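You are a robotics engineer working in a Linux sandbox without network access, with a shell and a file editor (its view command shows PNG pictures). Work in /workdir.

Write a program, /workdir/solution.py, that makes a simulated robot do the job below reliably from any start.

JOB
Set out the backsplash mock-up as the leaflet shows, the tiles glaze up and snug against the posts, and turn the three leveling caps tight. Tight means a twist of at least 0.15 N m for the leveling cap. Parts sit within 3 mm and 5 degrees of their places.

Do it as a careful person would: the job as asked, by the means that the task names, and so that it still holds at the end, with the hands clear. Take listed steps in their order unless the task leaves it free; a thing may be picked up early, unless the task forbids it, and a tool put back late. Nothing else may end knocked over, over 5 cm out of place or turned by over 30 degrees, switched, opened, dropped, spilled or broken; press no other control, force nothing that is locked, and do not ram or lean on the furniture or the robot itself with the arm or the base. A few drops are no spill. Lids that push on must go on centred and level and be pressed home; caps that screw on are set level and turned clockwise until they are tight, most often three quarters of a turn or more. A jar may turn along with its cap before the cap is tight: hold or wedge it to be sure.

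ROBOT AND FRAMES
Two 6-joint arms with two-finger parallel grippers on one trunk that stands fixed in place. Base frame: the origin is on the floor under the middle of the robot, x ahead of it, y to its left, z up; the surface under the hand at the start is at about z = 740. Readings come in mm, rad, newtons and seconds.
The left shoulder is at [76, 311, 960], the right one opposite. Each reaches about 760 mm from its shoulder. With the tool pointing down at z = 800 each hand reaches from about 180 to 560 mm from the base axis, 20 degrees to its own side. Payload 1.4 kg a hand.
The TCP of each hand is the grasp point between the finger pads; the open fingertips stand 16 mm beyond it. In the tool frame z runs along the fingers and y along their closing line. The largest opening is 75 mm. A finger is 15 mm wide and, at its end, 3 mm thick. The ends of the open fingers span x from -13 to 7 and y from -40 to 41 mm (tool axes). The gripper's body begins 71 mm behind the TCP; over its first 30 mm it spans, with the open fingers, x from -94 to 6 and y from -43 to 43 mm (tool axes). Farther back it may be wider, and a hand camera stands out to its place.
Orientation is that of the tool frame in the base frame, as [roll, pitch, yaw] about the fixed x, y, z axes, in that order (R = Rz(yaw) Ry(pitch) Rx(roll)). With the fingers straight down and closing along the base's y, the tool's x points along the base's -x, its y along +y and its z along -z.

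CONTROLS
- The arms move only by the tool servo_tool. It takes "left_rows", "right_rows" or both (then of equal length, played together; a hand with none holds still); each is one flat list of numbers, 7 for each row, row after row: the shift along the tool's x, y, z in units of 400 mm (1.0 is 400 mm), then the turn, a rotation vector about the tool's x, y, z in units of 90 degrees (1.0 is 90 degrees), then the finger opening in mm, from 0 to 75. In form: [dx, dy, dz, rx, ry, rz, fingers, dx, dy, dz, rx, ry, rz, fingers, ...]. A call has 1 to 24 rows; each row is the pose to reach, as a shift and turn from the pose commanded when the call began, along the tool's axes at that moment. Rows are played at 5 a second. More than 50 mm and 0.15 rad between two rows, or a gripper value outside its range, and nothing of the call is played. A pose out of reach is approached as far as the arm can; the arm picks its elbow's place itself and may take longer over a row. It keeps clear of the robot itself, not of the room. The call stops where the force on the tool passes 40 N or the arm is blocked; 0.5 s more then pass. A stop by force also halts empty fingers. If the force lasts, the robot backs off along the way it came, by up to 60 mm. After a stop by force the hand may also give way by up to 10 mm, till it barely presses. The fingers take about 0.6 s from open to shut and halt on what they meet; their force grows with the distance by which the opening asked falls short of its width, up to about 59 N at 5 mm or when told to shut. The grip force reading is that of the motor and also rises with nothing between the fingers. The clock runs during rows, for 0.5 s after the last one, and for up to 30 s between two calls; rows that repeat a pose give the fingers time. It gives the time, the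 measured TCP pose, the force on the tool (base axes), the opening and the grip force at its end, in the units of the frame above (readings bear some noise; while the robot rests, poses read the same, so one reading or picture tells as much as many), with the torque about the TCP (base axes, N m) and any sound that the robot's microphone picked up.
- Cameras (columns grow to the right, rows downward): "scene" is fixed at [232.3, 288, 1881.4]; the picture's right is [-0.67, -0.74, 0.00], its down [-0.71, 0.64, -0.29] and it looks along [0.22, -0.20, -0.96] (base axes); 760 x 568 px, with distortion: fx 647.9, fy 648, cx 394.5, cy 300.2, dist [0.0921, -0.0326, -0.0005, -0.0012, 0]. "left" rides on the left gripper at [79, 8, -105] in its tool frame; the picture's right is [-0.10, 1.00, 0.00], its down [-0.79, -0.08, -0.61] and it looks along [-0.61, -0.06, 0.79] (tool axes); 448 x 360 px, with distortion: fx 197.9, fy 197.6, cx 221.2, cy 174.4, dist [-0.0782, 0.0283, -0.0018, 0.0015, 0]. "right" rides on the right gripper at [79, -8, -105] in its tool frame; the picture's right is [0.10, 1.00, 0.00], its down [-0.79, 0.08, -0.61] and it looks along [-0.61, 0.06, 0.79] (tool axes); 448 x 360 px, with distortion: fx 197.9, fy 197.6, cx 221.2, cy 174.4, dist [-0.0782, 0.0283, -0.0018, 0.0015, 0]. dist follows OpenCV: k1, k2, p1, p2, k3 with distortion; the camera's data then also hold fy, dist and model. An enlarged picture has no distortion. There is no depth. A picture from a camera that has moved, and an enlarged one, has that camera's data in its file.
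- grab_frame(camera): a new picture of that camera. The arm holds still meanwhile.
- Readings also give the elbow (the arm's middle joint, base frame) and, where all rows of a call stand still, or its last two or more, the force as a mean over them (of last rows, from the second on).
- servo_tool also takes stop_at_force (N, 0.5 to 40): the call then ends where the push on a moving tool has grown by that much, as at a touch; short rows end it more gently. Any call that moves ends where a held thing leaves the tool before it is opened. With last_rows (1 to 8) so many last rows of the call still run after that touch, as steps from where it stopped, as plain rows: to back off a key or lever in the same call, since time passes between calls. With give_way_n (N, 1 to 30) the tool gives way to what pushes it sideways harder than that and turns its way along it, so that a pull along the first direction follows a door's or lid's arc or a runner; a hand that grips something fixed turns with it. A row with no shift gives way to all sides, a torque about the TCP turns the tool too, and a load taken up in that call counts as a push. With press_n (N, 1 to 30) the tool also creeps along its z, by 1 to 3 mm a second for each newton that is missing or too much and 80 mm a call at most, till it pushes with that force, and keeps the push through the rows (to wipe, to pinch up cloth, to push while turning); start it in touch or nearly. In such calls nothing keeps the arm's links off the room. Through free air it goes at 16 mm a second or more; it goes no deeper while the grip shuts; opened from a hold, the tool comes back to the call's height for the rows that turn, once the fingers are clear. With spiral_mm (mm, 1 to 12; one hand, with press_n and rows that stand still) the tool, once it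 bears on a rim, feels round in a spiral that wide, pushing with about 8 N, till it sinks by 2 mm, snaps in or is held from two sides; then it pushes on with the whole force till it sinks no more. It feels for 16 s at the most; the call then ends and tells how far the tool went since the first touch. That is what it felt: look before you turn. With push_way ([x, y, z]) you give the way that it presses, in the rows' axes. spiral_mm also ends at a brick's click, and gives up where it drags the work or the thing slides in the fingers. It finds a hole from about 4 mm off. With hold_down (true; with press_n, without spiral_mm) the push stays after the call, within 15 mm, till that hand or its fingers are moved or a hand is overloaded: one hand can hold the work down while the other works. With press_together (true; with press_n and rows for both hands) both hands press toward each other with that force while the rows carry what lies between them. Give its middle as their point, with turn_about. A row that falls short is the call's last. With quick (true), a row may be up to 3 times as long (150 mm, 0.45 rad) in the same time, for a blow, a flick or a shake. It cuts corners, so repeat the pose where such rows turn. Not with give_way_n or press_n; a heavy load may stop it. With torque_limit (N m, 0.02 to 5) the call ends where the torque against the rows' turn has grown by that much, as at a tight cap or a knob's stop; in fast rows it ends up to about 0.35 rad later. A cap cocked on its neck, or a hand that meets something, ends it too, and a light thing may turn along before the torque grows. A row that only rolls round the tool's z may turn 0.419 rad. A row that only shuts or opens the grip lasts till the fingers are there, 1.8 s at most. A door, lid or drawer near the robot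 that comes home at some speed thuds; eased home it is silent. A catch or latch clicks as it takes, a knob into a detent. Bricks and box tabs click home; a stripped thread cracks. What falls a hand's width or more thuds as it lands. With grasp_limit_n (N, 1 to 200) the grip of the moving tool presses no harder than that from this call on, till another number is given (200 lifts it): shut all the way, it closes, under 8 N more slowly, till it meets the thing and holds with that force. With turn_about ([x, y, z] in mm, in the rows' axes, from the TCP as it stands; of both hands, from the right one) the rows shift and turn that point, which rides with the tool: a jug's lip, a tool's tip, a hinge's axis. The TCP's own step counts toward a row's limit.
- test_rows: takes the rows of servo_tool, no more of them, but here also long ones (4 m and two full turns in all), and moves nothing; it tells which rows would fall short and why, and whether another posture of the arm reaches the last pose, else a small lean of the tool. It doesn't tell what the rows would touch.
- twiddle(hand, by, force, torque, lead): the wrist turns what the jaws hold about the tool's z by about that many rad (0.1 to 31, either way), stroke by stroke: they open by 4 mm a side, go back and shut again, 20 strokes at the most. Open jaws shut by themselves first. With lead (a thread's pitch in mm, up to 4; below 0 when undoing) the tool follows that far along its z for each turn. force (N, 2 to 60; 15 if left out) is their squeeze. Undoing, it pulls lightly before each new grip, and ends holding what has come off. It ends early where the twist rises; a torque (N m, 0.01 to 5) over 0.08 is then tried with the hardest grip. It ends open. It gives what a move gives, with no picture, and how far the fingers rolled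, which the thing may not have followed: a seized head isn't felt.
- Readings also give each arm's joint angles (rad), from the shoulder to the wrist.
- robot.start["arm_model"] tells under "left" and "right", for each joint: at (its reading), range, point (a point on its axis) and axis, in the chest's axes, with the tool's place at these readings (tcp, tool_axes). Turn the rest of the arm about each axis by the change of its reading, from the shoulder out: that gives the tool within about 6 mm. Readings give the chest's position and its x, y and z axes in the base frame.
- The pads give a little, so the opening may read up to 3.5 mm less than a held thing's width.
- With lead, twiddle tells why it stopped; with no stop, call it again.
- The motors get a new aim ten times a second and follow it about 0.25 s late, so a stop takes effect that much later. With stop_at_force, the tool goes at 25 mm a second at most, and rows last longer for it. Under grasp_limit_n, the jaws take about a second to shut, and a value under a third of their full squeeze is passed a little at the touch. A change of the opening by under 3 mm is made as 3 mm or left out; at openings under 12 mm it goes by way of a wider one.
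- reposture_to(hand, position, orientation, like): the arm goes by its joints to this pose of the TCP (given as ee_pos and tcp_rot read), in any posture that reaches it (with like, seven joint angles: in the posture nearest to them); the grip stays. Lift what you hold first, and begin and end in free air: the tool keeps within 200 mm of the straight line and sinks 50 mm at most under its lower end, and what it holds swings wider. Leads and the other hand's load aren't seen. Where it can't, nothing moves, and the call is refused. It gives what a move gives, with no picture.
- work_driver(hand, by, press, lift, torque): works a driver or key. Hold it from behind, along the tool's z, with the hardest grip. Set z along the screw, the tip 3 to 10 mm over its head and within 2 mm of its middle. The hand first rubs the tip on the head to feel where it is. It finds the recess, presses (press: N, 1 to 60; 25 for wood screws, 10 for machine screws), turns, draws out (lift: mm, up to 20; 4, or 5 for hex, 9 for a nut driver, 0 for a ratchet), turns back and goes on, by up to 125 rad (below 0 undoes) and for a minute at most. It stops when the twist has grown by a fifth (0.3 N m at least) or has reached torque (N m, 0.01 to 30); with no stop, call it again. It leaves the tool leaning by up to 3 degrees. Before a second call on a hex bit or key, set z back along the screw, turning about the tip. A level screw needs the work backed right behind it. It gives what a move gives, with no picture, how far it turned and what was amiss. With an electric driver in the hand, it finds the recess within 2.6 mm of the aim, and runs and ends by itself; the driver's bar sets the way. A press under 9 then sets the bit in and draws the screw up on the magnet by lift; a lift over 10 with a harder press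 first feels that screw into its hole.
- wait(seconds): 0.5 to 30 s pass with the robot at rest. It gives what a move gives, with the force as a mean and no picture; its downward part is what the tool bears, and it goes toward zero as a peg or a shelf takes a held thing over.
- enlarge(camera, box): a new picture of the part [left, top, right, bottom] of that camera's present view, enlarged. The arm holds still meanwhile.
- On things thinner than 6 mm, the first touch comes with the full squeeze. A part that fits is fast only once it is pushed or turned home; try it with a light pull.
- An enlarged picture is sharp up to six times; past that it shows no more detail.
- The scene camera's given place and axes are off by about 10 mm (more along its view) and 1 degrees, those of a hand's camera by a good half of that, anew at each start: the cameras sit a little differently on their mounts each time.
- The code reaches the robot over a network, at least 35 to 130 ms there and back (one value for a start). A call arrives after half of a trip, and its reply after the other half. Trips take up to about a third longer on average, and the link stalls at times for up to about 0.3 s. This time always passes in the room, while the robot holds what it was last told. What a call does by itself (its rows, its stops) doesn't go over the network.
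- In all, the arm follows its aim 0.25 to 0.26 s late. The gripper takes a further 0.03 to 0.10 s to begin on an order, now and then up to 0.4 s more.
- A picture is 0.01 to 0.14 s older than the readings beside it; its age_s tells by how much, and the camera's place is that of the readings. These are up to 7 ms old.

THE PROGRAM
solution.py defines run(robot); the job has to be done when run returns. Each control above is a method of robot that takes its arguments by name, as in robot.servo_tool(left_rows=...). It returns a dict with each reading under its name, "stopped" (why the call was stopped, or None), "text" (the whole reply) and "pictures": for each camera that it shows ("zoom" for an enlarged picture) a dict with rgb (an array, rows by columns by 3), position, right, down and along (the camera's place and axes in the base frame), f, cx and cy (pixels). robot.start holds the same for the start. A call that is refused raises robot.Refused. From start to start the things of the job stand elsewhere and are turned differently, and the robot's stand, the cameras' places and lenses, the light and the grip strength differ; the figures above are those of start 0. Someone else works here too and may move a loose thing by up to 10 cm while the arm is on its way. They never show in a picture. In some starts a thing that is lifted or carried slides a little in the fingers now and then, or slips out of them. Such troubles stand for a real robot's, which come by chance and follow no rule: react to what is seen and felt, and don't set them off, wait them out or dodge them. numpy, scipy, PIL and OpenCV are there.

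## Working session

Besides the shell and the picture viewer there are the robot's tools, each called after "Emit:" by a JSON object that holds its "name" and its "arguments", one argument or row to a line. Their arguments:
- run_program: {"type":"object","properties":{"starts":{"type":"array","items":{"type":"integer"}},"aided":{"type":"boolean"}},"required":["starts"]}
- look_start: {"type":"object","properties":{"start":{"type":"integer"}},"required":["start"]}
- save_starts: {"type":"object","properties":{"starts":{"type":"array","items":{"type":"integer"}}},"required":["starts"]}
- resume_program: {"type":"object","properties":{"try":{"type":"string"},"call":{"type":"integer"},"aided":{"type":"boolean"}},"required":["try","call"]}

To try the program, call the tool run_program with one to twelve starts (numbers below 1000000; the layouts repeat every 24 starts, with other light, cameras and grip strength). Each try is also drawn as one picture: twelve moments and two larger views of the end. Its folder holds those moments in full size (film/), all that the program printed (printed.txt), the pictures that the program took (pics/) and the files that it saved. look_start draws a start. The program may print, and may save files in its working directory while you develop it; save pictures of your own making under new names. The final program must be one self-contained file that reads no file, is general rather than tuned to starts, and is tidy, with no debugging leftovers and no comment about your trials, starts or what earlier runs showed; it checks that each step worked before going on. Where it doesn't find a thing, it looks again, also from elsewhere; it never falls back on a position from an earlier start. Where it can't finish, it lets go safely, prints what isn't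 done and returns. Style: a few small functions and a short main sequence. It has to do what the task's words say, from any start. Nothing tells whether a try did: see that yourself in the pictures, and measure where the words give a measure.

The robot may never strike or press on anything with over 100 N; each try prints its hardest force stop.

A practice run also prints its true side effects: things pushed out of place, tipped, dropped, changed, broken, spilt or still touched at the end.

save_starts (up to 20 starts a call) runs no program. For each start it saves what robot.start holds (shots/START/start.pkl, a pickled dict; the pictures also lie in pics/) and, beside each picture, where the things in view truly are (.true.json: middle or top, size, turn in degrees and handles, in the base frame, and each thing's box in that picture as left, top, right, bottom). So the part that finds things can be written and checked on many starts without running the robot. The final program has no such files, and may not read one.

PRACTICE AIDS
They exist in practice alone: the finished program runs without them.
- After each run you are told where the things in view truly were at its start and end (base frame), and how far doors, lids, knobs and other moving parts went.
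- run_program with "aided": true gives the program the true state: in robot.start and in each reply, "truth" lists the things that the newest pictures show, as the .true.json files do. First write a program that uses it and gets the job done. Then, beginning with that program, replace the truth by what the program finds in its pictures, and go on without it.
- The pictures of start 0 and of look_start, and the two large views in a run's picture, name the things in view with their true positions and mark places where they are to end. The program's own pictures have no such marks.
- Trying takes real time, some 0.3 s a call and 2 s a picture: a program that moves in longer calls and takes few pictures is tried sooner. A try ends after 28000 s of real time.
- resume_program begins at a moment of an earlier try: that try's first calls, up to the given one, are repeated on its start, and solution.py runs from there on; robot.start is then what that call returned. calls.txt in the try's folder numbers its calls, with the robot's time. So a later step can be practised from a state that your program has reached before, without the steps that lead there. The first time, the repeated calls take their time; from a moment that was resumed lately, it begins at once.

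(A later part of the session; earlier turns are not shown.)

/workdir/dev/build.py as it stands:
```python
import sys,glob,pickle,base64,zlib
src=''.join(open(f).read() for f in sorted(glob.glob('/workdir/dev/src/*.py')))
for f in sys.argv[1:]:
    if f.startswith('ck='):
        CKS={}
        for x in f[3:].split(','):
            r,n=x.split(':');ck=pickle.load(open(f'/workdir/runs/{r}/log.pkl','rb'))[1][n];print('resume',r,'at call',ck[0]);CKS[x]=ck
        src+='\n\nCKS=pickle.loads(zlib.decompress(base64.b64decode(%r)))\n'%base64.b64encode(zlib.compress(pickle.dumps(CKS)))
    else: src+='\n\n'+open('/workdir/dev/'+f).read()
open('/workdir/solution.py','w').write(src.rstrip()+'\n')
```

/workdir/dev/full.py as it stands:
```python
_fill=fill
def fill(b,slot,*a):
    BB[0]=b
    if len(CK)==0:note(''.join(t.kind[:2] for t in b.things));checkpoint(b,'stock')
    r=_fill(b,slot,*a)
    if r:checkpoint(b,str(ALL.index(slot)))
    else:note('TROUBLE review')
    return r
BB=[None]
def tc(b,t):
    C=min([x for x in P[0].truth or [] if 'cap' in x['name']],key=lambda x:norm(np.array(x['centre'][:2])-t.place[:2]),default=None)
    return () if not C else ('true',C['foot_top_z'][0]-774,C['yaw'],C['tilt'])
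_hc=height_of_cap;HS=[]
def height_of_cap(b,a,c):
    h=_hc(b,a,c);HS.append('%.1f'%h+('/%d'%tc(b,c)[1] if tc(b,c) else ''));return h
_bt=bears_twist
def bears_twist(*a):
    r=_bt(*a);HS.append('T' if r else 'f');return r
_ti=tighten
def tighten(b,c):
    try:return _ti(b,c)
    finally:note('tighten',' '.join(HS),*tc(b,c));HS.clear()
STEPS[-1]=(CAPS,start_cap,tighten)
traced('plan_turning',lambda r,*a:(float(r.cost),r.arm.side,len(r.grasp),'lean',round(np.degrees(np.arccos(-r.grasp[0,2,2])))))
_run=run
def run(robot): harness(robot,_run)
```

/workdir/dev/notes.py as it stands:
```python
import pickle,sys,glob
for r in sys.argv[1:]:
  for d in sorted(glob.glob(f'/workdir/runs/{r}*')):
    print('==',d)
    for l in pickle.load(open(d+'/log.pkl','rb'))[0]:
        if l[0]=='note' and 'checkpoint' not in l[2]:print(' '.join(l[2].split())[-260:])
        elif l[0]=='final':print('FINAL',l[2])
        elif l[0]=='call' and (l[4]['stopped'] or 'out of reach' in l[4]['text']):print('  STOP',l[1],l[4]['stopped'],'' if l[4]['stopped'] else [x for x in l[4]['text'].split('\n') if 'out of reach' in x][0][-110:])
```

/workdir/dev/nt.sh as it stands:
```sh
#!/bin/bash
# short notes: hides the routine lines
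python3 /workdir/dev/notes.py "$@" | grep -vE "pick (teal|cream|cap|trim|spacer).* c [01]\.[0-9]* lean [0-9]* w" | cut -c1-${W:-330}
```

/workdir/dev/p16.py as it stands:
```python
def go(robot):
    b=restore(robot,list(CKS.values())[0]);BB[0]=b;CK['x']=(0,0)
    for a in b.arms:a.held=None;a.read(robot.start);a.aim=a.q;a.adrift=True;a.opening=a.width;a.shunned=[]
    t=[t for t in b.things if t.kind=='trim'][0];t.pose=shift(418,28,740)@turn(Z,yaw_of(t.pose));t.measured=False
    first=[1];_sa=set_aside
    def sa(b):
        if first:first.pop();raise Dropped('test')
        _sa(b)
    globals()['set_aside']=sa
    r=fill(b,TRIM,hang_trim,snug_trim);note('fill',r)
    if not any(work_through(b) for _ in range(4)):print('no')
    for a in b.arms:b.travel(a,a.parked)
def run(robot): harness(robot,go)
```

```bash
cd /workdir/dev; cp -r src src_v52; python3 build.py dbg.py full.py ck=051_start85:8 p16.py
```

```text
resume 051_start85 at call 621
```

Emit:
{"name": "resume_program", "arguments": {
  "try": "051_start85",
  "call": 638,
  "aided": true
}}

```text
start 85: the program ran to its end; ended at 2669 s after 677 calls; force stops 0; side effects: none; picture: runs/053_start85/film.png
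truly, at the start (base frame, mm): tile mock-up board middle [470.0, 24.0, 769.0], turned -93.0 degrees; cream half tile middle [626.0, -229.0, 745.0], turned -116.0 degrees; teal subway tile middle [272.0, 217.0, 745.0], turned 51.0 degrees; teal subway tile middle [505.0, 559.0, 745.0], turned -6.0 degrees; cream half tile middle [463.0, -370.0, 745.0], turned -65.0 degrees; teal subway tile middle [590.0, 302.0, 745.0], turned 142.0 degrees; cream subway tile middle [418.0, 304.0, 745.0], turned 78.0 degrees; teal subway tile middle [311.0, 414.0, 745.0], turned -80.0 degrees; joint spacer middle [475.0, -307.0, 752.0], turned 37.0 degrees; joint spacer middle [550.0, -351.0, 752.0], turned 53.0 degrees; edge trim middle [614.0, 61.0, 745.0], turned -99.0 degrees; leveling cap middle [317.0, -108.0, 757.0], turned -64.0 degrees; leveling cap middle [257.0, -234.0, 757.0], turned 118.0 degrees; leveling cap middle [416.0, -213.0, 757.0], turned -132.0 degrees
truly, at the end (base frame, mm): tile mock-up board middle [469.0, 24.0, 769.0], turned -93.0 degrees; cream half tile middle [489.0, -107.0, 769.0], turned -93.0 degrees; teal subway tile middle [437.0, -79.0, 769.0], turned -92.0 degrees; teal subway tile middle [493.0, -29.0, 769.0], turned -93.0 degrees; cream half tile middle [502.0, 152.0, 769.0], turned -92.0 degrees; teal subway tile middle [498.0, 75.0, 769.0], turned 87.0 degrees; cream subway tile middle [442.0, 24.0, 769.0], turned -93.0 degrees; teal subway tile middle [447.0, 129.0, 769.0], turned 87.0 degrees; joint spacer middle [435.0, -27.0, 778.0], turned 88.0 degrees; joint spacer middle [442.0, 77.0, 778.0], turned 86.0 degrees; edge trim middle [409.0, 27.0, 769.0], turned -93.0 degrees; leveling cap middle [474.0, 128.0, 791.0], turned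 103.0 degrees; leveling cap middle [464.0, -80.0, 791.0], turned 38.0 degrees; leveling cap middle [469.0, 24.0, 791.0], turned -177.0 degrees
calls 1297 t 2668.7
```

```bash
cd /workdir/dev; ./nt.sh 053_start85 | grep -v "inspect\|STOP" | cut -c1-220 | head -60; python3 build.py dbg.py full.py
```

```text
== /workdir/runs/053_start85
[621 t0] TROUBLE test
[631 t1180] end False [-0. -0. 0. 0. -0. 0.] true-me [ 31.3 117.6 -17.8 -6.9 180. ]
[637 t1191] end True [15.4 -1.7 -1.8 0.1 -0.6 0.6] true-me [ 0.9 -1.2 1.6 -0.4 180. ]
[637 t1191] examine trim True [510.6 -3.6] vs exp [-10.3 -97.3 -1.1]
[643 t1203] TROUBLE review
[643 t1203] fill False
[662 t1239] drag teal tile r to [500. 45.7] got [493.5 42.1]
[687 t1287] drag teal tile r to [490.9 -60.3] got [481.9 -61.5]
[703 t1320] TROUBLE the half tile is not to be seen in its place
[705 t1323] examine half tile True [511.5 128.4] vs exp [ 4.4 2.7 13.3]
[717 t1346] drag half tile l to [523.4 127.1] got [539.9 123.6]
[719 t1351] examine half tile True [541.5 122.2] vs exp [ -7.1 -17.4 -0.6]
[726 t1363] pick half tile l c 3.02 lean 20 w 47.30 exp 48 [-0.1 0. -0.6 -0. 0.2 0. ]
[755 t1411] drag half tile l to [512.9 120.7] got [511.8 120.3]
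[781 t1463] drag teal tile l to [455.9 105.9] got [456.2 114.3]
[794 t1481] push [0 1] [('l', 43)]
[805 t1498] push [0 1] [('l', 19)]
[819 t1519] push [1. 0.] [('l', 35)]
[876 t1636] end True [ 1.6 -1.8 -0.7 0.4 0.1 -0.3] true-me None
[931 t1768] hole_miss -165.00 [0.1 0. 0. ] tilt 180.00
[935 t1777] hole_miss 165.00 [0.1 0.4 0. ] tilt 180.00
[949 t1809] held [0.83] [ 0.4 -0.5 -1.6 0. -0.9 0. ]
[958 t1820] lower_into 6.65 [ 1.3 -1.4 27.3] [-0.9 -0.8 0.3]
[964 t1836] plan_turning 1.42 right 13 lean 25
[1047 t2056] tighten 10.5/11 9.3/10 8.2/9 6.9/8 6.6/7 5.1/7 3.9/6 3.5/5 2.6/4 1.6/3 0.1/2 0.0/1 0.0/0 T true 0.00 -177.00 0
[1069 t2100] lower_into 6.33 [-105. -1.9 27.7] [-0.5 0.4 0.6]
[1075 t2116] plan_turning 0.95 left 16 lean 10
[1178 t2367] tighten 11.8/11 10.2/10 9.0/9 7.2/8 6.2/7 4.7/5 4.0/4 2.8/3 0.9/2 0.3/0 0.0/0 0.0/0 f 0.0/0 f 0.0/0 T true 0.00 103.00 0
[1198 t2402] lower_into 7.72 [105.4 -2.9 26.3] [-1.2 -0.6 -0.4]
[1204 t2418] plan_turning 0.85 right 16 lean 5
[1294 t2659] tighten 12.0/11 11.9/10 9.7/9 8.4/8 7.6/7 6.3/5 5.2/4 5.0/3 3.5/2 1.6/0 1.6/0 1.8/0 T true 0.00 38.00 0
FINAL te -0.4,-0.5,z0,0 | te -0.3,-0.1,z0,0 | ha 0.2,-0.5,z0,1 | ha -0.0,0.0,z0,0 | cr 1.4,-0.2,z0,0 | te 0.3,-0.7,z0,0 | te 0.5,0.2,z0,1 | sp 0.5,0.3,z2,-1 | sp 0.7,-1.3,z2,1 | tr 0.1,-0.1,z0,0 t180 | ca 0.0,-0.0,z10 | 
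```

Emit:
{"name": "run_program", "arguments": {
  "starts": [95,96,97,98,100,101,102,104,105,106,109,111]
}}

```text
start 95: the program ran to its end; ended at 2572 s after 1235 calls; force stops 0; side effects: none; picture: runs/054_start95/film.png
truly, at the start (base frame, mm): tile mock-up board middle [496.0, -65.0, 769.0], turned -86.0 degrees; cream half tile middle [703.0, -449.0, 745.0], turned 131.0 degrees; teal subway tile middle [337.0, 131.0, 745.0], turned -64.0 degrees; teal subway tile middle [568.0, 325.0, 745.0], turned 66.0 degrees; cream half tile middle [521.0, -451.0, 745.0], turned -68.0 degrees; teal subway tile middle [741.0, 202.0, 745.0], turned -161.0 degrees; cream subway tile middle [564.0, 191.0, 745.0], turned -90.0 degrees; teal subway tile middle [296.0, 314.0, 745.0], turned 84.0 degrees; joint spacer middle [413.0, -520.0, 752.0], turned -174.0 degrees; joint spacer middle [625.0, -287.0, 749.0], turned -127.0 degrees; edge trim middle [625.0, -12.0, 745.0], turned 94.0 degrees; leveling cap middle [354.0, -242.0, 757.0], turned -147.0 degrees; leveling cap middle [275.0, -301.0, 757.0], turned 69.0 degrees; leveling cap middle [416.0, -347.0, 757.0], turned 98.0 degrees
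truly, at the end (base frame, mm): tile mock-up board middle [489.0, -62.0, 769.0], turned -84.0 degrees; cream half tile middle [529.0, -188.0, 769.0], turned -84.0 degrees; teal subway tile middle [521.0, -111.0, 769.0], turned -84.0 degrees; teal subway tile middle [510.0, -7.0, 769.0], turned -84.0 degrees; cream half tile middle [502.0, 70.0, 769.0], turned 95.0 degrees; teal subway tile middle [473.0, -168.0, 769.0], turned 96.0 degrees; cream subway tile middle [462.0, -65.0, 769.0], turned -84.0 degrees; teal subway tile middle [451.0, 38.0, 769.0], turned -84.0 degrees; joint spacer middle [464.0, -116.0, 778.0], turned -84.0 degrees; joint spacer middle [452.0, -13.0, 778.0], turned 96.0 degrees; edge trim middle [429.0, -68.0, 769.0], turned 96.0 degrees; leveling cap middle [477.0, 42.0, 791.0], turned -14.0 degrees; leveling cap middle [500.0, -165.0, 791.0], turned 158.0 degrees; leveling cap middle [489.0, -62.0, 791.0], turned -128.0 degrees
calls 1234 t 2572.2

start 96: the program ran to its end; ended at 1662 s after 880 calls; force stops 0; side effects: none; picture: runs/054_start96/film.png
truly, at the start (base frame, mm): tile mock-up board middle [477.0, 31.0, 769.0], turned -95.0 degrees; cream half tile middle [697.0, -362.0, 745.0], turned -111.0 degrees; teal subway tile middle [284.0, 285.0, 745.0], turned -13.0 degrees; teal subway tile middle [610.0, 473.0, 745.0], turned -100.0 degrees; cream half tile middle [477.0, -342.0, 745.0], turned -80.0 degrees; teal subway tile middle [642.0, 271.0, 745.0], turned 9.0 degrees; cream subway tile middle [499.0, 312.0, 745.0], turned -57.0 degrees; teal subway tile middle [496.0, 516.0, 745.0], turned -154.0 degrees; joint spacer middle [687.0, -270.0, 752.0], turned -119.0 degrees; joint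 spacer middle [308.0, -391.0, 752.0], turned 157.0 degrees; edge trim middle [307.0, -77.0, 745.0], turned -102.0 degrees; leveling cap middle [391.0, -272.0, 757.0], turned 101.0 degrees; leveling cap middle [388.0, -363.0, 757.0], turned 162.0 degrees; leveling cap middle [407.0, -437.0, 757.0], turned -70.0 degrees
truly, at the end (base frame, mm): tile mock-up board middle [477.0, 31.0, 769.0], turned -95.0 degrees; cream half tile middle [494.0, -101.0, 769.0], turned -96.0 degrees; teal subway tile middle [460.0, 136.0, 769.0], turned -95.0 degrees; teal subway tile middle [440.0, -77.0, 769.0], turned 85.0 degrees; cream subway tile middle [450.0, 32.0, 769.0], turned -94.0 degrees; teal subway tile middle [500.0, -24.0, 769.0], turned 85.0 degrees; joint spacer middle [697.0, -261.0, 749.0], turned 60.0 degrees; edge trim middle [307.0, -77.0, 745.0], turned -102.0 degrees; leveling cap middle [391.0, -272.0, 757.0], turned 101.0 degrees; leveling cap middle [388.0, -363.0, 757.0], turned 162.0 degrees; leveling cap middle [407.0, -437.0, 757.0], turned -70.0 degrees
Stopped: the spacer at (-52, -30) on the board is not in place.  Not done: the spacer at (-52, -30) on the board; the trim at (0, -60) on the board; the cap at (0, 0) on the board; the cap at (-104, 0) on the board; the cap at (104, 0) on the board.
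calls 879 t 1662.3

start 97: the program ran to its end; ended at 2291 s after 1067 calls; force stops 0; side effects: none; picture: runs/054_start97/film.png
truly, at the start (base frame, mm): tile mock-up board middle [466.0, -37.0, 769.0], turned -90.0 degrees; cream half tile middle [480.0, -395.0, 745.0], turned 163.0 degrees; teal subway tile middle [424.0, 251.0, 745.0], turned -87.0 degrees; teal subway tile middle [662.0, 444.0, 745.0], turned 8.0 degrees; cream half tile middle [572.0, -392.0, 745.0], turned -43.0 degrees; teal subway tile middle [653.0, 205.0, 745.0], turned 101.0 degrees; cream subway tile middle [551.0, 254.0, 745.0], turned -107.0 degrees; teal subway tile middle [343.0, 394.0, 745.0], turned -95.0 degrees; joint spacer middle [689.0, -437.0, 752.0], turned 56.0 degrees; joint spacer middle [613.0, -72.0, 752.0], turned -68.0 degrees; edge trim middle [322.0, 56.0, 745.0], turned -78.0 degrees; leveling cap middle [267.0, -281.0, 757.0], turned 11.0 degrees; leveling cap middle [395.0, -372.0, 757.0], turned -43.0 degrees; leveling cap middle [349.0, -484.0, 757.0], turned -122.0 degrees
truly, at the end (base frame, mm): tile mock-up board middle [466.0, -37.0, 769.0], turned -90.0 degrees; cream half tile middle [493.0, -168.0, 769.0], turned -90.0 degrees; teal subway tile middle [492.0, 15.0, 769.0], turned -90.0 degrees; teal subway tile middle [493.0, -89.0, 769.0], turned -90.0 degrees; cream half tile middle [493.0, 92.0, 769.0], turned 89.0 degrees; teal subway tile middle [439.0, -141.0, 769.0], turned 90.0 degrees; cream subway tile middle [439.0, -37.0, 769.0], turned 90.0 degrees; teal subway tile middle [438.0, 67.0, 769.0], turned 90.0 degrees; joint spacer middle [434.0, -89.0, 778.0], turned 89.0 degrees; joint spacer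 middle [436.0, 15.0, 778.0], turned -90.0 degrees; edge trim middle [406.0, -37.0, 769.0], turned -90.0 degrees; leveling cap middle [466.0, -141.0, 791.0], turned 96.0 degrees; leveling cap middle [466.0, -37.0, 791.0], turned 69.0 degrees; leveling cap middle [465.0, 67.0, 791.0], turned 61.0 degrees
calls 1066 t 2291.3

start 98: the program ran to its end; ended at 1956 s after 947 calls; force stops 0; side effects: none; picture: runs/054_start98/film.png
truly, at the start (base frame, mm): tile mock-up board middle [468.0, -120.0, 769.0], turned -90.0 degrees; cream half tile middle [557.0, -482.0, 745.0], turned -92.0 degrees; teal subway tile middle [311.0, 109.0, 745.0], turned 104.0 degrees; teal subway tile middle [474.0, 283.0, 745.0], turned 130.0 degrees; cream half tile middle [457.0, -454.0, 745.0], turned -92.0 degrees; teal subway tile middle [604.0, 217.0, 745.0], turned 57.0 degrees; cream subway tile middle [460.0, 145.0, 745.0], turned -119.0 degrees; teal subway tile middle [280.0, 292.0, 745.0], turned 140.0 degrees; joint spacer middle [266.0, -288.0, 752.0], turned 54.0 degrees; joint spacer middle [732.0, -482.0, 752.0], turned -59.0 degrees; edge trim middle [636.0, -259.0, 745.0], turned -96.0 degrees; leveling cap middle [250.0, -224.0, 757.0], turned 5.0 degrees; leveling cap middle [283.0, -368.0, 757.0], turned 31.0 degrees; leveling cap middle [359.0, -487.0, 757.0], turned -165.0 degrees
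truly, at the end (base frame, mm): tile mock-up board middle [467.0, -121.0, 769.0], turned -90.0 degrees; cream half tile middle [495.0, -251.0, 769.0], turned 90.0 degrees; teal subway tile middle [494.0, -69.0, 769.0], turned 90.0 degrees; teal subway tile middle [494.0, -173.0, 769.0], turned 90.0 degrees; cream half tile middle [494.0, 9.0, 769.0], turned 90.0 degrees; teal subway tile middle [440.0, -226.0, 769.0], turned -90.0 degrees; cream subway tile middle [440.0, -122.0, 769.0], turned 90.0 degrees; teal subway tile middle [440.0, -17.0, 769.0], turned 90.0 degrees; joint spacer middle [436.0, -174.0, 778.0], turned 90.0 degrees; joint spacer middle [436.0, -70.0, 778.0], turned -91.0 degrees; edge trim middle [407.0, -121.0, 769.0], turned 90.0 degrees; leveling cap middle [467.0, -225.0, 791.0], turned -101.0 degrees; leveling cap middle [467.0, -17.0, 791.0], turned 161.0 degrees; leveling cap middle [467.0, -121.0, 791.0], turned -44.0 degrees
calls 946 t 1956.0

start 100: the program ran to its end; ended at 2124 s after 1052 calls; force stops 0; side effects: none; picture: runs/054_start100/film.png
truly, at the start (base frame, mm): tile mock-up board middle [489.0, -131.0, 769.0], turned -94.0 degrees; cream half tile middle [625.0, -418.0, 745.0], turned 7.0 degrees; teal subway tile middle [318.0, 44.0, 745.0], turned -92.0 degrees; teal subway tile middle [532.0, 404.0, 745.0], turned -107.0 degrees; cream half tile middle [513.0, -560.0, 745.0], turned -31.0 degrees; teal subway tile middle [647.0, 248.0, 745.0], turned 6.0 degrees; cream subway tile middle [440.0, 139.0, 745.0], turned 83.0 degrees; teal subway tile middle [308.0, 255.0, 745.0], turned -90.0 degrees; joint spacer middle [665.0, -502.0, 752.0], turned -22.0 degrees; joint spacer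 middle [439.0, -376.0, 749.0], turned -169.0 degrees; edge trim middle [688.0, -291.0, 745.0], turned -86.0 degrees; leveling cap middle [263.0, -218.0, 757.0], turned 99.0 degrees; leveling cap middle [440.0, -468.0, 757.0], turned 47.0 degrees; leveling cap middle [388.0, -564.0, 757.0], turned -13.0 degrees
truly, at the end (base frame, mm): tile mock-up board middle [489.0, -131.0, 769.0], turned -95.0 degrees; cream half tile middle [527.0, -4.0, 769.0], turned 86.0 degrees; teal subway tile middle [521.0, -82.0, 769.0], turned -94.0 degrees; teal subway tile middle [454.0, -232.0, 769.0], turned 85.0 degrees; cream half tile middle [507.0, -263.0, 769.0], turned 85.0 degrees; teal subway tile middle [471.0, -25.0, 769.0], turned -94.0 degrees; cream subway tile middle [463.0, -128.0, 769.0], turned 85.0 degrees; teal subway tile middle [512.0, -186.0, 769.0], turned -95.0 degrees; joint spacer middle [455.0, -180.0, 778.0], turned 85.0 degrees; joint spacer middle [463.0, -76.0, 778.0], turned -94.0 degrees; edge trim middle [429.0, -126.0, 769.0], turned -95.0 degrees; leveling cap middle [481.0, -235.0, 791.0], turned 10.0 degrees; leveling cap middle [489.0, -131.0, 791.0], turned 141.0 degrees; leveling cap middle [498.0, -28.0, 791.0], turned -24.0 degrees
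calls 1051 t 2123.5

start 101: the program ran to its end; ended at 2275 s after 1108 calls; force stops 0; side effects: none; picture: runs/054_start101/film.png
truly, at the start (base frame, mm): tile mock-up board middle [474.0, -83.0, 769.0], turned -88.0 degrees; cream half tile middle [629.0, -455.0, 745.0], turned -82.0 degrees; teal subway tile middle [263.0, 140.0, 745.0], turned -10.0 degrees; teal subway tile middle [379.0, 369.0, 745.0], turned -96.0 degrees; cream half tile middle [426.0, -478.0, 745.0], turned 171.0 degrees; teal subway tile middle [617.0, 221.0, 745.0], turned 89.0 degrees; cream subway tile middle [516.0, 201.0, 745.0], turned -143.0 degrees; teal subway tile middle [347.0, 231.0, 745.0], turned 157.0 degrees; joint spacer middle [400.0, -556.0, 752.0], turned 64.0 degrees; joint spacer middle [516.0, -436.0, 752.0], turned -85.0 degrees; edge trim middle [611.0, -67.0, 745.0], turned -82.0 degrees; leveling cap middle [410.0, -310.0, 757.0], turned -162.0 degrees; leveling cap middle [283.0, -268.0, 757.0], turned -22.0 degrees; leveling cap middle [423.0, -400.0, 757.0], turned -11.0 degrees
truly, at the end (base frame, mm): tile mock-up board middle [472.0, -84.0, 769.0], turned -88.0 degrees; cream half tile middle [503.0, -213.0, 769.0], turned -88.0 degrees; teal subway tile middle [501.0, -135.0, 769.0], turned -89.0 degrees; teal subway tile middle [498.0, -31.0, 769.0], turned 92.0 degrees; cream half tile middle [495.0, 47.0, 769.0], turned -88.0 degrees; teal subway tile middle [448.0, -189.0, 769.0], turned 92.0 degrees; cream subway tile middle [446.0, -86.0, 769.0], turned 92.0 degrees; teal subway tile middle [442.0, 21.0, 769.0], turned 92.0 degrees; joint spacer middle [442.0, -137.0, 778.0], turned 92.0 degrees; joint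 spacer middle [442.0, -32.0, 778.0], turned -89.0 degrees; edge trim middle [413.0, -86.0, 769.0], turned -88.0 degrees; leveling cap middle [469.0, 20.0, 791.0], turned -33.0 degrees; leveling cap middle [475.0, -188.0, 791.0], turned 66.0 degrees; leveling cap middle [472.0, -84.0, 791.0], turned 77.0 degrees
calls 1107 t 2275.1

start 102: the program ran to its end; ended at 1965 s after 956 calls; force stops 0; side effects: none; picture: runs/054_start102/film.png
truly, at the start (base frame, mm): tile mock-up board middle [460.0, 73.0, 769.0], turned -89.0 degrees; cream half tile middle [531.0, -298.0, 745.0], turned 142.0 degrees; teal subway tile middle [280.0, 293.0, 745.0], turned 122.0 degrees; teal subway tile middle [343.0, 448.0, 745.0], turned 136.0 degrees; cream half tile middle [442.0, -373.0, 745.0], turned -71.0 degrees; teal subway tile middle [621.0, 325.0, 745.0], turned 141.0 degrees; cream subway tile middle [476.0, 377.0, 745.0], turned -84.0 degrees; teal subway tile middle [468.0, 556.0, 745.0], turned -91.0 degrees; joint spacer middle [650.0, -244.0, 752.0], turned -73.0 degrees; joint spacer middle [337.0, -131.0, 752.0], turned 137.0 degrees; edge trim middle [653.0, 54.0, 745.0], turned -88.0 degrees; leveling cap middle [313.0, -31.0, 757.0], turned -121.0 degrees; leveling cap middle [272.0, -132.0, 757.0], turned 114.0 degrees; leveling cap middle [297.0, -275.0, 757.0], turned -62.0 degrees
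truly, at the end (base frame, mm): tile mock-up board middle [459.0, 74.0, 769.0], turned -89.0 degrees; cream half tile middle [483.0, 204.0, 769.0], turned -89.0 degrees; teal subway tile middle [434.0, -32.0, 769.0], turned 91.0 degrees; teal subway tile middle [485.0, 126.0, 769.0], turned 92.0 degrees; cream half tile middle [489.0, -56.0, 769.0], turned 91.0 degrees; teal subway tile middle [429.0, 178.0, 769.0], turned 91.0 degrees; cream subway tile middle [432.0, 73.0, 769.0], turned 91.0 degrees; teal subway tile middle [487.0, 22.0, 769.0], turned 91.0 degrees; joint spacer middle [428.0, 125.0, 778.0], turned -89.0 degrees; joint spacer middle [429.0, 21.0, 778.0], turned 91.0 degrees; edge trim middle [399.0, 73.0, 769.0], turned 91.0 degrees; leveling cap middle [459.0, 74.0, 791.0], turned -98.0 degrees; leveling cap middle [456.0, 178.0, 791.0], turned 167.0 degrees; leveling cap middle [461.0, -30.0, 791.0], turned -100.0 degrees
calls 955 t 1964.9

start 104: the program ran to its end; ended at 2564 s after 1298 calls; force stops 1, the hardest at 40 N; side effects: none; picture: runs/054_start104/film.png
truly, at the start (base frame, mm): tile mock-up board middle [468.0, 80.0, 769.0], turned -90.0 degrees; cream half tile middle [698.0, -276.0, 745.0], turned -120.0 degrees; teal subway tile middle [311.0, 274.0, 745.0], turned 49.0 degrees; teal subway tile middle [445.0, 581.0, 745.0], turned 45.0 degrees; cream half tile middle [473.0, -310.0, 745.0], turned -112.0 degrees; teal subway tile middle [637.0, 293.0, 745.0], turned -129.0 degrees; cream subway tile middle [505.0, 336.0, 745.0], turned -72.0 degrees; teal subway tile middle [268.0, 491.0, 745.0], turned 68.0 degrees; joint spacer middle [356.0, -60.0, 752.0], turned 48.0 degrees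; joint spacer middle [409.0, -204.0, 752.0], turned -90.0 degrees; edge trim middle [599.0, 5.0, 745.0], turned -81.0 degrees; leveling cap middle [272.0, -139.0, 757.0], turned -54.0 degrees; leveling cap middle [362.0, -217.0, 757.0], turned -79.0 degrees; leveling cap middle [401.0, -307.0, 757.0], turned -63.0 degrees
truly, at the end (base frame, mm): tile mock-up board middle [469.0, 79.0, 769.0], turned -89.0 degrees; cream half tile middle [499.0, -50.0, 769.0], turned -88.0 degrees; teal subway tile middle [497.0, 28.0, 769.0], turned -89.0 degrees; teal subway tile middle [444.0, -25.0, 769.0], turned -89.0 degrees; cream half tile middle [494.0, 210.0, 769.0], turned -89.0 degrees; teal subway tile middle [440.0, 183.0, 769.0], turned 91.0 degrees; cream subway tile middle [442.0, 79.0, 769.0], turned 91.0 degrees; teal subway tile middle [495.0, 132.0, 769.0], turned -89.0 degrees; joint spacer middle [440.0, 27.0, 778.0], turned 91.0 degrees; joint spacer middle [438.0, 130.0, 778.0], turned -90.0 degrees; edge trim middle [409.0, 78.0, 769.0], turned -89.0 degrees; leveling cap middle [469.0, 79.0, 791.0], turned -22.0 degrees; leveling cap middle [467.0, 183.0, 791.0], turned 19.0 degrees; leveling cap middle [471.0, -25.0, 791.0], turned 82.0 degrees
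calls 1297 t 2564.3

start 105: the program ran to its end; ended at 2753 s after 1331 calls; force stops 0; side effects: none; picture: runs/054_start105/film.png
truly, at the start (base frame, mm): tile mock-up board middle [538.0, 36.0, 769.0], turned -91.0 degrees; cream half tile middle [645.0, -331.0, 745.0], turned 34.0 degrees; teal subway tile middle [365.0, 175.0, 745.0], turned -126.0 degrees; teal subway tile middle [605.0, 514.0, 745.0], turned -76.0 degrees; cream half tile middle [512.0, -328.0, 745.0], turned -71.0 degrees; teal subway tile middle [730.0, 336.0, 745.0], turned -28.0 degrees; cream subway tile middle [457.0, 299.0, 745.0], turned -79.0 degrees; teal subway tile middle [293.0, 352.0, 745.0], turned -33.0 degrees; joint spacer middle [425.0, -70.0, 752.0], turned 92.0 degrees; joint spacer middle [472.0, -417.0, 752.0], turned 127.0 degrees; edge trim middle [693.0, -2.0, 745.0], turned -88.0 degrees; leveling cap middle [352.0, -126.0, 757.0], turned -142.0 degrees; leveling cap middle [432.0, -211.0, 757.0], turned 88.0 degrees; leveling cap middle [397.0, -378.0, 757.0], turned 32.0 degrees
truly, at the end (base frame, mm): tile mock-up board middle [536.0, 36.0, 769.0], turned -91.0 degrees; cream half tile middle [560.0, -94.0, 769.0], turned 88.0 degrees; teal subway tile middle [564.0, 88.0, 769.0], turned 90.0 degrees; teal subway tile middle [507.0, -68.0, 769.0], turned 89.0 degrees; cream half tile middle [566.0, 165.0, 769.0], turned 88.0 degrees; teal subway tile middle [511.0, 141.0, 769.0], turned -91.0 degrees; cream subway tile middle [509.0, 36.0, 769.0], turned 89.0 degrees; teal subway tile middle [562.0, -16.0, 769.0], turned -91.0 degrees; joint spacer middle [507.0, 89.0, 778.0], turned 88.0 degrees; joint spacer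 middle [505.0, -16.0, 778.0], turned 89.0 degrees; edge trim middle [476.0, 37.0, 769.0], turned 89.0 degrees; leveling cap middle [536.0, 36.0, 791.0], turned -74.0 degrees; leveling cap middle [538.0, 140.0, 791.0], turned 59.0 degrees; leveling cap middle [534.0, -68.0, 791.0], turned -175.0 degrees
calls 1330 t 2752.4

start 106: the program ran to its end; ended at 810 s after 450 calls; force stops 0; side effects: none; picture: runs/054_start106/film.png
truly, at the start (base frame, mm): tile mock-up board middle [490.0, 67.0, 769.0], turned -86.0 degrees; cream half tile middle [558.0, -303.0, 745.0], turned -12.0 degrees; teal subway tile middle [263.0, 313.0, 745.0], turned 67.0 degrees; teal subway tile middle [531.0, 530.0, 745.0], turned 90.0 degrees; cream half tile middle [459.0, -288.0, 745.0], turned -105.0 degrees; teal subway tile middle [640.0, 420.0, 745.0], turned 48.0 degrees; cream subway tile middle [467.0, 392.0, 745.0], turned -73.0 degrees; teal subway tile middle [242.0, 531.0, 745.0], turned -76.0 degrees; joint spacer middle [262.0, -175.0, 752.0], turned 74.0 degrees; joint spacer middle [721.0, -322.0, 752.0], turned 0.0 degrees; edge trim middle [632.0, 18.0, 745.0], turned -84.0 degrees; leveling cap middle [335.0, -44.0, 757.0], turned -132.0 degrees; leveling cap middle [385.0, -198.0, 757.0], turned 158.0 degrees; leveling cap middle [347.0, -313.0, 757.0], turned -55.0 degrees
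truly, at the end (base frame, mm): tile mock-up board middle [490.0, 67.0, 769.0], turned -86.0 degrees; cream half tile middle [526.0, -60.0, 769.0], turned 94.0 degrees; teal subway tile middle [450.0, 186.0, 769.0], turned -86.0 degrees; teal subway tile middle [521.0, 18.0, 769.0], turned -86.0 degrees; cream half tile middle [507.0, 199.0, 769.0], turned 95.0 degrees; teal subway tile middle [470.0, -38.0, 769.0], turned -86.0 degrees; cream subway tile middle [463.0, 67.0, 769.0], turned 94.0 degrees; teal subway tile middle [513.0, 121.0, 769.0], turned 94.0 degrees; joint spacer middle [463.0, 15.0, 778.0], turned 94.0 degrees; joint spacer middle [721.0, -322.0, 752.0], turned 0.0 degrees; edge trim middle [632.0, 18.0, 745.0], turned -84.0 degrees; leveling cap middle [335.0, -44.0, 757.0], turned -132.0 degrees; leveling cap middle [385.0, -198.0, 757.0], turned 158.0 degrees; leveling cap middle [347.0, -313.0, 757.0], turned -55.0 degrees; leaflet middle [828.0, 47.0, 873.0], turned -106.0 degrees
ean, 0, across + spin, 170)
                     ^^^^^^^^^^^
AttributeError: 'NoneType' object has no attribute 'place'

calls 449 t 809.0

start 109: the program ran to its end; ended at 4429 s after 2050 calls; force stops 0; side effects: none; picture: runs/054_start109/film.png
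truly, at the start (base frame, mm): tile mock-up board middle [470.0, 24.0, 769.0], turned -93.0 degrees; cream half tile middle [626.0, -229.0, 745.0], turned -116.0 degrees; teal subway tile middle [272.0, 217.0, 745.0], turned 51.0 degrees; teal subway tile middle [505.0, 559.0, 745.0], turned -6.0 degrees; cream half tile middle [463.0, -370.0, 745.0], turned -65.0 degrees; teal subway tile middle [590.0, 302.0, 745.0], turned 142.0 degrees; cream subway tile middle [418.0, 304.0, 745.0], turned 78.0 degrees; teal subway tile middle [311.0, 414.0, 745.0], turned -80.0 degrees; joint spacer middle [475.0, -307.0, 752.0], turned 37.0 degrees; joint spacer middle [550.0, -351.0, 752.0], turned 53.0 degrees; edge trim middle [614.0, 61.0, 745.0], turned -99.0 degrees; leveling cap middle [317.0, -108.0, 757.0], turned -64.0 degrees; leveling cap middle [257.0, -234.0, 757.0], turned 118.0 degrees; leveling cap middle [416.0, -213.0, 757.0], turned -132.0 degrees
truly, at the end (base frame, mm): tile mock-up board middle [470.0, 25.0, 769.0], turned -93.0 degrees; cream half tile middle [490.0, -107.0, 769.0], turned -93.0 degrees; teal subway tile middle [371.0, -55.0, 759.0], turned -93.0 degrees; teal subway tile middle [495.0, -29.0, 769.0], turned -93.0 degrees; cream half tile middle [502.0, 153.0, 769.0], turned 87.0 degrees; teal subway tile middle [500.0, 76.0, 769.0], turned 88.0 degrees; cream subway tile middle [440.0, 35.0, 769.0], turned -95.0 degrees; teal subway tile middle [447.0, 135.0, 769.0], turned 86.0 degrees; joint spacer middle [475.0, -307.0, 752.0], turned 37.0 degrees; joint spacer middle [550.0, -351.0, 752.0], turned 53.0 degrees; edge trim middle [614.0, 61.0, 745.0], turned -99.0 degrees; leveling cap middle [317.0, -108.0, 757.0], turned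 -64.0 degrees; leveling cap middle [257.0, -234.0, 757.0], turned 118.0 degrees; leveling cap middle [416.0, -213.0, 757.0], turned -132.0 degrees
Stopped: the teal tile at (104, -27) on the board is not in place.  Not done: the teal tile at (104, -27) on the board; the spacer at (-52, -30) on the board; the spacer at (52, -30) on the board; the trim at (0, -60) on the board; the cap at (0, 0) on the board; the cap at (-104, 0) on the board; the cap at (104, 0) on the board.
calls 2049 t 4429.1

start 111: the program ran to its end; ended at 3774 s after 1938 calls; force stops 0; side effects: none; picture: runs/054_start111/film.png
truly, at the start (base frame, mm): tile mock-up board middle [481.0, -113.0, 769.0], turned -90.0 degrees; cream half tile middle [627.0, -487.0, 745.0], turned -56.0 degrees; teal subway tile middle [335.0, 170.0, 745.0], turned -118.0 degrees; teal subway tile middle [590.0, 339.0, 745.0], turned 102.0 degrees; cream half tile middle [518.0, -481.0, 745.0], turned -126.0 degrees; teal subway tile middle [613.0, 193.0, 745.0], turned 38.0 degrees; cream subway tile middle [488.0, 183.0, 745.0], turned -67.0 degrees; teal subway tile middle [433.0, 322.0, 745.0], turned -54.0 degrees; joint spacer middle [255.0, -414.0, 752.0], turned 78.0 degrees; joint spacer middle [609.0, -126.0, 752.0], turned -99.0 degrees; edge trim middle [674.0, -69.0, 745.0], turned -100.0 degrees; leveling cap middle [380.0, -385.0, 757.0], turned -44.0 degrees; leveling cap middle [357.0, -514.0, 757.0], turned 34.0 degrees; leveling cap middle [431.0, -590.0, 757.0], turned -114.0 degrees
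truly, at the end (base frame, mm): tile mock-up board middle [483.0, -113.0, 769.0], turned -90.0 degrees; cream half tile middle [509.0, -244.0, 769.0], turned 89.0 degrees; teal subway tile middle [511.0, -61.0, 769.0], turned -90.0 degrees; teal subway tile middle [455.0, -217.0, 769.0], turned 90.0 degrees; cream half tile middle [509.0, 17.0, 769.0], turned -89.0 degrees; teal subway tile middle [456.0, -9.0, 769.0], turned -90.0 degrees; cream subway tile middle [456.0, -113.0, 769.0], turned -90.0 degrees; teal subway tile middle [510.0, -166.0, 769.0], turned -91.0 degrees; joint spacer middle [453.0, -61.0, 778.0], turned 90.0 degrees; joint spacer middle [453.0, -165.0, 778.0], turned -90.0 degrees; edge trim middle [423.0, -114.0, 769.0], turned -90.0 degrees; leveling cap middle [483.0, -9.0, 791.0], turned 69.0 degrees; leveling cap middle [483.0, -217.0, 791.0], turned 135.0 degrees; leveling cap middle [483.0, -113.0, 791.0], turned 72.0 degrees
calls 1937 t 3774.4
```

```bash
cd /workdir/dev; cat sm.sh; for k in 96 106; do ./nt.sh 054_start$k | tail -n +30 | grep -v inspect | cut -c1-170 | tail -48; done
```

```text
#!/bin/bash
# summary: troubles, stops, final state
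python3 /workdir/dev/notes.py "$@" | grep -E "==|TROUBLE|FINAL|look_again|Error|righting|examine .* False|STOP.*(force|block|left the)" | sed 's/; the commanded.*//' | awk '{k=$0; sub(/^\[[^]]*\]/,"",k)} k!=p{print} {p=k}' | cut -c1-${W:-270}
[547 t958] lower_into -1.19 [ 52.7 -31.4 11.1] [-1.5 0.6 -0.1]
[551 t960] find_joint [50.5 55.9]
[565 t980] lower_into -1.56 [ 52.6 -29.8 11.5] [-1.5 1.3 -0.1]
[569 t982] find_joint [50.6 59.3]
[589 t1010] lower_into 3.84 [ 58.2 -34. 6.1] [-1.8 -0.3 -0. ]
[615 t1062] TROUBLE the spacer is not in the fingers
[617 t1065] examine spacer True [ 691.7 -282.1] vs exp [-1.5 22.5 -2.5]
[617 t1065] plan_righting spacer 8.16 tilt 43 to 50
[639 t1107] TROUBLE the spacer is not in the fingers
[646 t1126] examine spacer True [ 701.9 -268.3] vs exp [ -0.8 -15.4 11.3]
[646 t1126] plan_righting spacer inf tilt 106 to None
[646 t1126] TROUBLE the spacer is out of reach
[668 t1174] look_again [('spacer', array([ 713., -260.]))]
[670 t1179] examine spacer True [ 701.5 -268.3] vs exp [-12.1 6.5 59.7]
[670 t1179] plan_righting spacer inf tilt 106 to None
[670 t1179] TROUBLE the spacer is out of reach
[693 t1225] look_again [('spacer', array([ 714., -259.]))]
[695 t1231] examine spacer True [ 702.3 -267.7] vs exp [ 6.6 12.6 -1.3]
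[695 t1231] plan_righting spacer inf tilt 106 to None
[695 t1231] TROUBLE the spacer is out of reach
[719 t1286] look_again [('spacer', array([ 711., -257.]))]
[722 t1295] examine spacer True [ 701.2 -267.5] vs exp [-14.3 1.9 66.1]
[722 t1295] plan_righting spacer inf tilt 106 to None
[722 t1295] TROUBLE the spacer is out of reach
[745 t1346] look_again [('spacer', array([ 714., -260.]))]
[747 t1352] examine spacer True [ 701.6 -267.3] vs exp [-12.1 7.9 59.8]
[747 t1352] plan_righting spacer inf tilt 106 to None
[747 t1352] TROUBLE the spacer is out of reach
[770 t1397] look_again [('spacer', array([ 712., -260.]))]
[772 t1402] examine spacer True [ 701.8 -267.6] vs exp [-12.6 1.1 71. ]
[772 t1402] plan_righting spacer inf tilt 106 to None
[772 t1402] TROUBLE the spacer is out of reach
[796 t1457] look_again [('spacer', array([ 712., -260.]))]
[799 t1466] examine spacer True [ 701.2 -267.5] vs exp [-12. 6.3 59.4]
[799 t1466] plan_righting spacer inf tilt 106 to None
[799 t1466] TROUBLE the spacer is out of reach
[822 t1516] look_again [('spacer', array([ 712., -258.]))]
[824 t1522] examine spacer True [ 701.2 -267.1] vs exp [-13. 5.6 60. ]
[824 t1522] plan_righting spacer inf tilt 106 to None
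[824 t1522] TROUBLE the spacer is out of reach
[847 t1571] look_again [('spacer', array([ 713., -260.]))]
[849 t1576] examine spacer True [ 701.7 -267.9] vs exp [-13.6 1.7 71.2]
[849 t1576] plan_righting spacer inf tilt 106 to None
[849 t1576] TROUBLE the spacer is out of reach
[873 t1636] look_again [('spacer', array([ 713., -260.]))]
[876 t1645] examine spacer True [ 700.7 -267.9] vs exp [-12.3 7.5 57.9]
[876 t1645] plan_righting spacer inf tilt 106 to None
[876 t1645] TROUBLE the spacer is out of reach
[375 t712] lower_into -2.08 [ 52.5 -29.4 12.1] [-0.1 0.2 -0.2]
[379 t714] find_joint [49.6 53.7]
[388 t726] lower_into -1.13 [ 52.8 -29.1 11.1] [-0. -0.2 0.1]
[392 t728] find_joint [49.6 53.7]
[401 t741] lower_into -1.53 [ 52.4 -30.4 11.5] [-0.8 0.2 -0. ]
[405 t743] find_joint [48.8 53.8]
[413 t753] lower_into 3.25 [ 49.3 -30.7 6.7] [-0.3 0.5 0.3]
[432 t780] drag teal tile l to [447.6 176.5] got [440. 190.9]
[446 t807] TROUBLE the teal tile is not to be seen in its place
```

```bash
cd /workdir/dev; ls; wc -l src/*; ls /workdir
```

```text
build.py
cal009.pkl
cal_006_start0.pkl
cal_006_start25.pkl
chk.py
dbg.py
e1.py
e10.py
e11.py
e12.py
e13.py
e14.py
e15.py
e16.py
e17.py
e18.py
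e19.py
e2.py
e20.py
e21.py
e22.py
e23.py
e24.py
e25.py
e26.py
e3.py
e4.py
e5.py
e6.py
e7.py
e8.py
e9.py
ed.py
full.py
jt.py
kin0.py
lib.py
log.py
m1.py
m10.py
m2.py
m3.py
m4.py
m5.py
m6.py
m7.py
m8.py
m9.py
mont.py
nocap.py
notes.py
nt.sh
ov.py
p1.py
p10.py
p11.py
p12.py
p13.py
p14.py
p15.py
p16.py
p2.py
p3.py
p4.py
p5.py
p6.py
p7.py
p8.py
p9.py
res.py
sm.sh
src
src_v17
src_v20
src_v30
src_v32
src_v33
src_v36
src_v38
src_v40
src_v46
src_v49
src_v50
src_v52
t1.py
t10.py
t11.py
t12.py
t13.py
t14.py
t15.py
t16.py
t17.py
t18.py
t19.py
t2.py
t20.py
t21.py
t22.py
t23.py
t24.py
t25.py
t26.py
t27.py
t28.py
t29.py
t3.py
t30.py
t31.py
t32.py
t33.py
t34.py
t35.py
t36.py
t37.py
t38.py
t39.py
t4.py
t40.py
t41.py
t42.py
t43.py
t44.py
t45.py
t46.py
t47.py
t48.py
t49.py
t5.py
t50.py
t51.py
t52.py
t53.py
t54.py
t55.py
t56.py
t57.py
t58.py
t59.py
t6.py
t60.py
t61.py
t62.py
t63.py
t7.py
t8.py
t9.py
tl.py
traj.py
util.py
v0.py
   86 src/10_geo.py
  140 src/20_shapes.py
  262 src/30_arm.py
  206 src/40_vision.py
  100 src/42_map.py
   36 src/44_calib.py
  297 src/50_bench.py
  305 src/60_plan.py
  439 src/70_skills.py
   82 src/80_job.py
 1953 total
dev
pics
runs
shots
solution.py
start0
```

```bash
cd /workdir/dev; cat src/80_job*
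```

```text
# ---------------------------------------------------------------- the job

def set_aside(bench):
    """Puts down what the hands hold."""
    for arm in bench.arms:
        if arm.held:
            relief = Relief(bench.all_but(arm.held))
            spots = np.vstack(free_spots(relief, bench.top, arm.held)[:, None] @ symmetries(arm.held.kind))
            cost = effort(relief, arm, shift(z=5) @ spots @ inv(arm.grasp), GRIPS[arm.held.kind].wide)
            put_down(bench, arm, spots[np.argmin(cost + norm(spots[:, :2, 3] - arm.pose[:2, 3], axis=1) / 300)])


def fill(bench, slot, place, secure):
    """Brings a part to the slot and secures it there, taking it again until it sits right; tells whether it got that far.

    A heavy part that has fallen on the board is only put aside, since it may have knocked the others.
    """
    for arm in bench.arms:
        arm.shunned = []
    dropped = knocked = False
    for _ in range(12):
        try:
            set_aside(bench)
            if dropped and bench.done and WEIGHTS[slot.kind] > 0.5:
                if any(bench.on_board(thing, 15) for thing in bench.loose(slot.kind)):
                    knocked = True
                    fetch(bench, slot)
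                if knocked:
                    return False
            dropped = False
            if not bench.part_in(slot):
                place(bench, fetch(bench, slot), slot)
            part = bench.part_in(slot)
            if secure(bench, part):
                return True
            part.slot, part.measured = None, False
        except Trouble as trouble:
            dropped |= isinstance(trouble, Dropped)
            print('Trying again:', trouble)
    raise Trouble('%s is not in place' % slot)


def in_order(bench, slots):
    """The slots of a step.  The joint nearer to the loose spacers comes first, and is checked again after the other."""
    if slots is not SPACERS:
        return slots
    spacers = [thing.place for thing in bench.things if thing.kind == 'spacer']
    first, second = sorted(slots, key=lambda slot: sum(norm((bench.board.pose @ slot.seat)[:3, 3] - place) for place in spacers))
    return first, second, first


STEPS = [(FAR_ROW, lay_far_tile, snug_far_tile), (NEAR_ROW, lay_near_tile, snug_near_tile),
         (SPACERS, set_spacer, snug_spacer), ([TRIM], hang_trim, snug_trim), (CAPS, start_cap, tighten)]


def work_through(bench):
    """Does the steps in their order, only checking those that are done; tells whether it got to the end."""
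    bench.done = []
    for slots, place, secure in STEPS:
        for slot in in_order(bench, slots):
            if not fill(bench, slot, place, secure):
                return False
            bench.done.append(slot)
    return True


def run(robot):
    bench = Bench(robot)
    try:
        bench.take_stock()
        if not any(work_through(bench) for _ in range(5)):
            raise Trouble('parts keep falling on the board')
    except (Trouble, robot.Refused) as trouble:
        print('Stopped: %s.  Not done: %s.' % (trouble, '; '.join(str(slot) for slot in SLOTS if slot not in bench.done)))
    try:
        set_aside(bench)
        for arm in bench.arms:
            bench.travel(arm, arm.parked)
    except (Trouble, robot.Refused) as trouble:
        print('The arms are not parked: %s.' % trouble)
```

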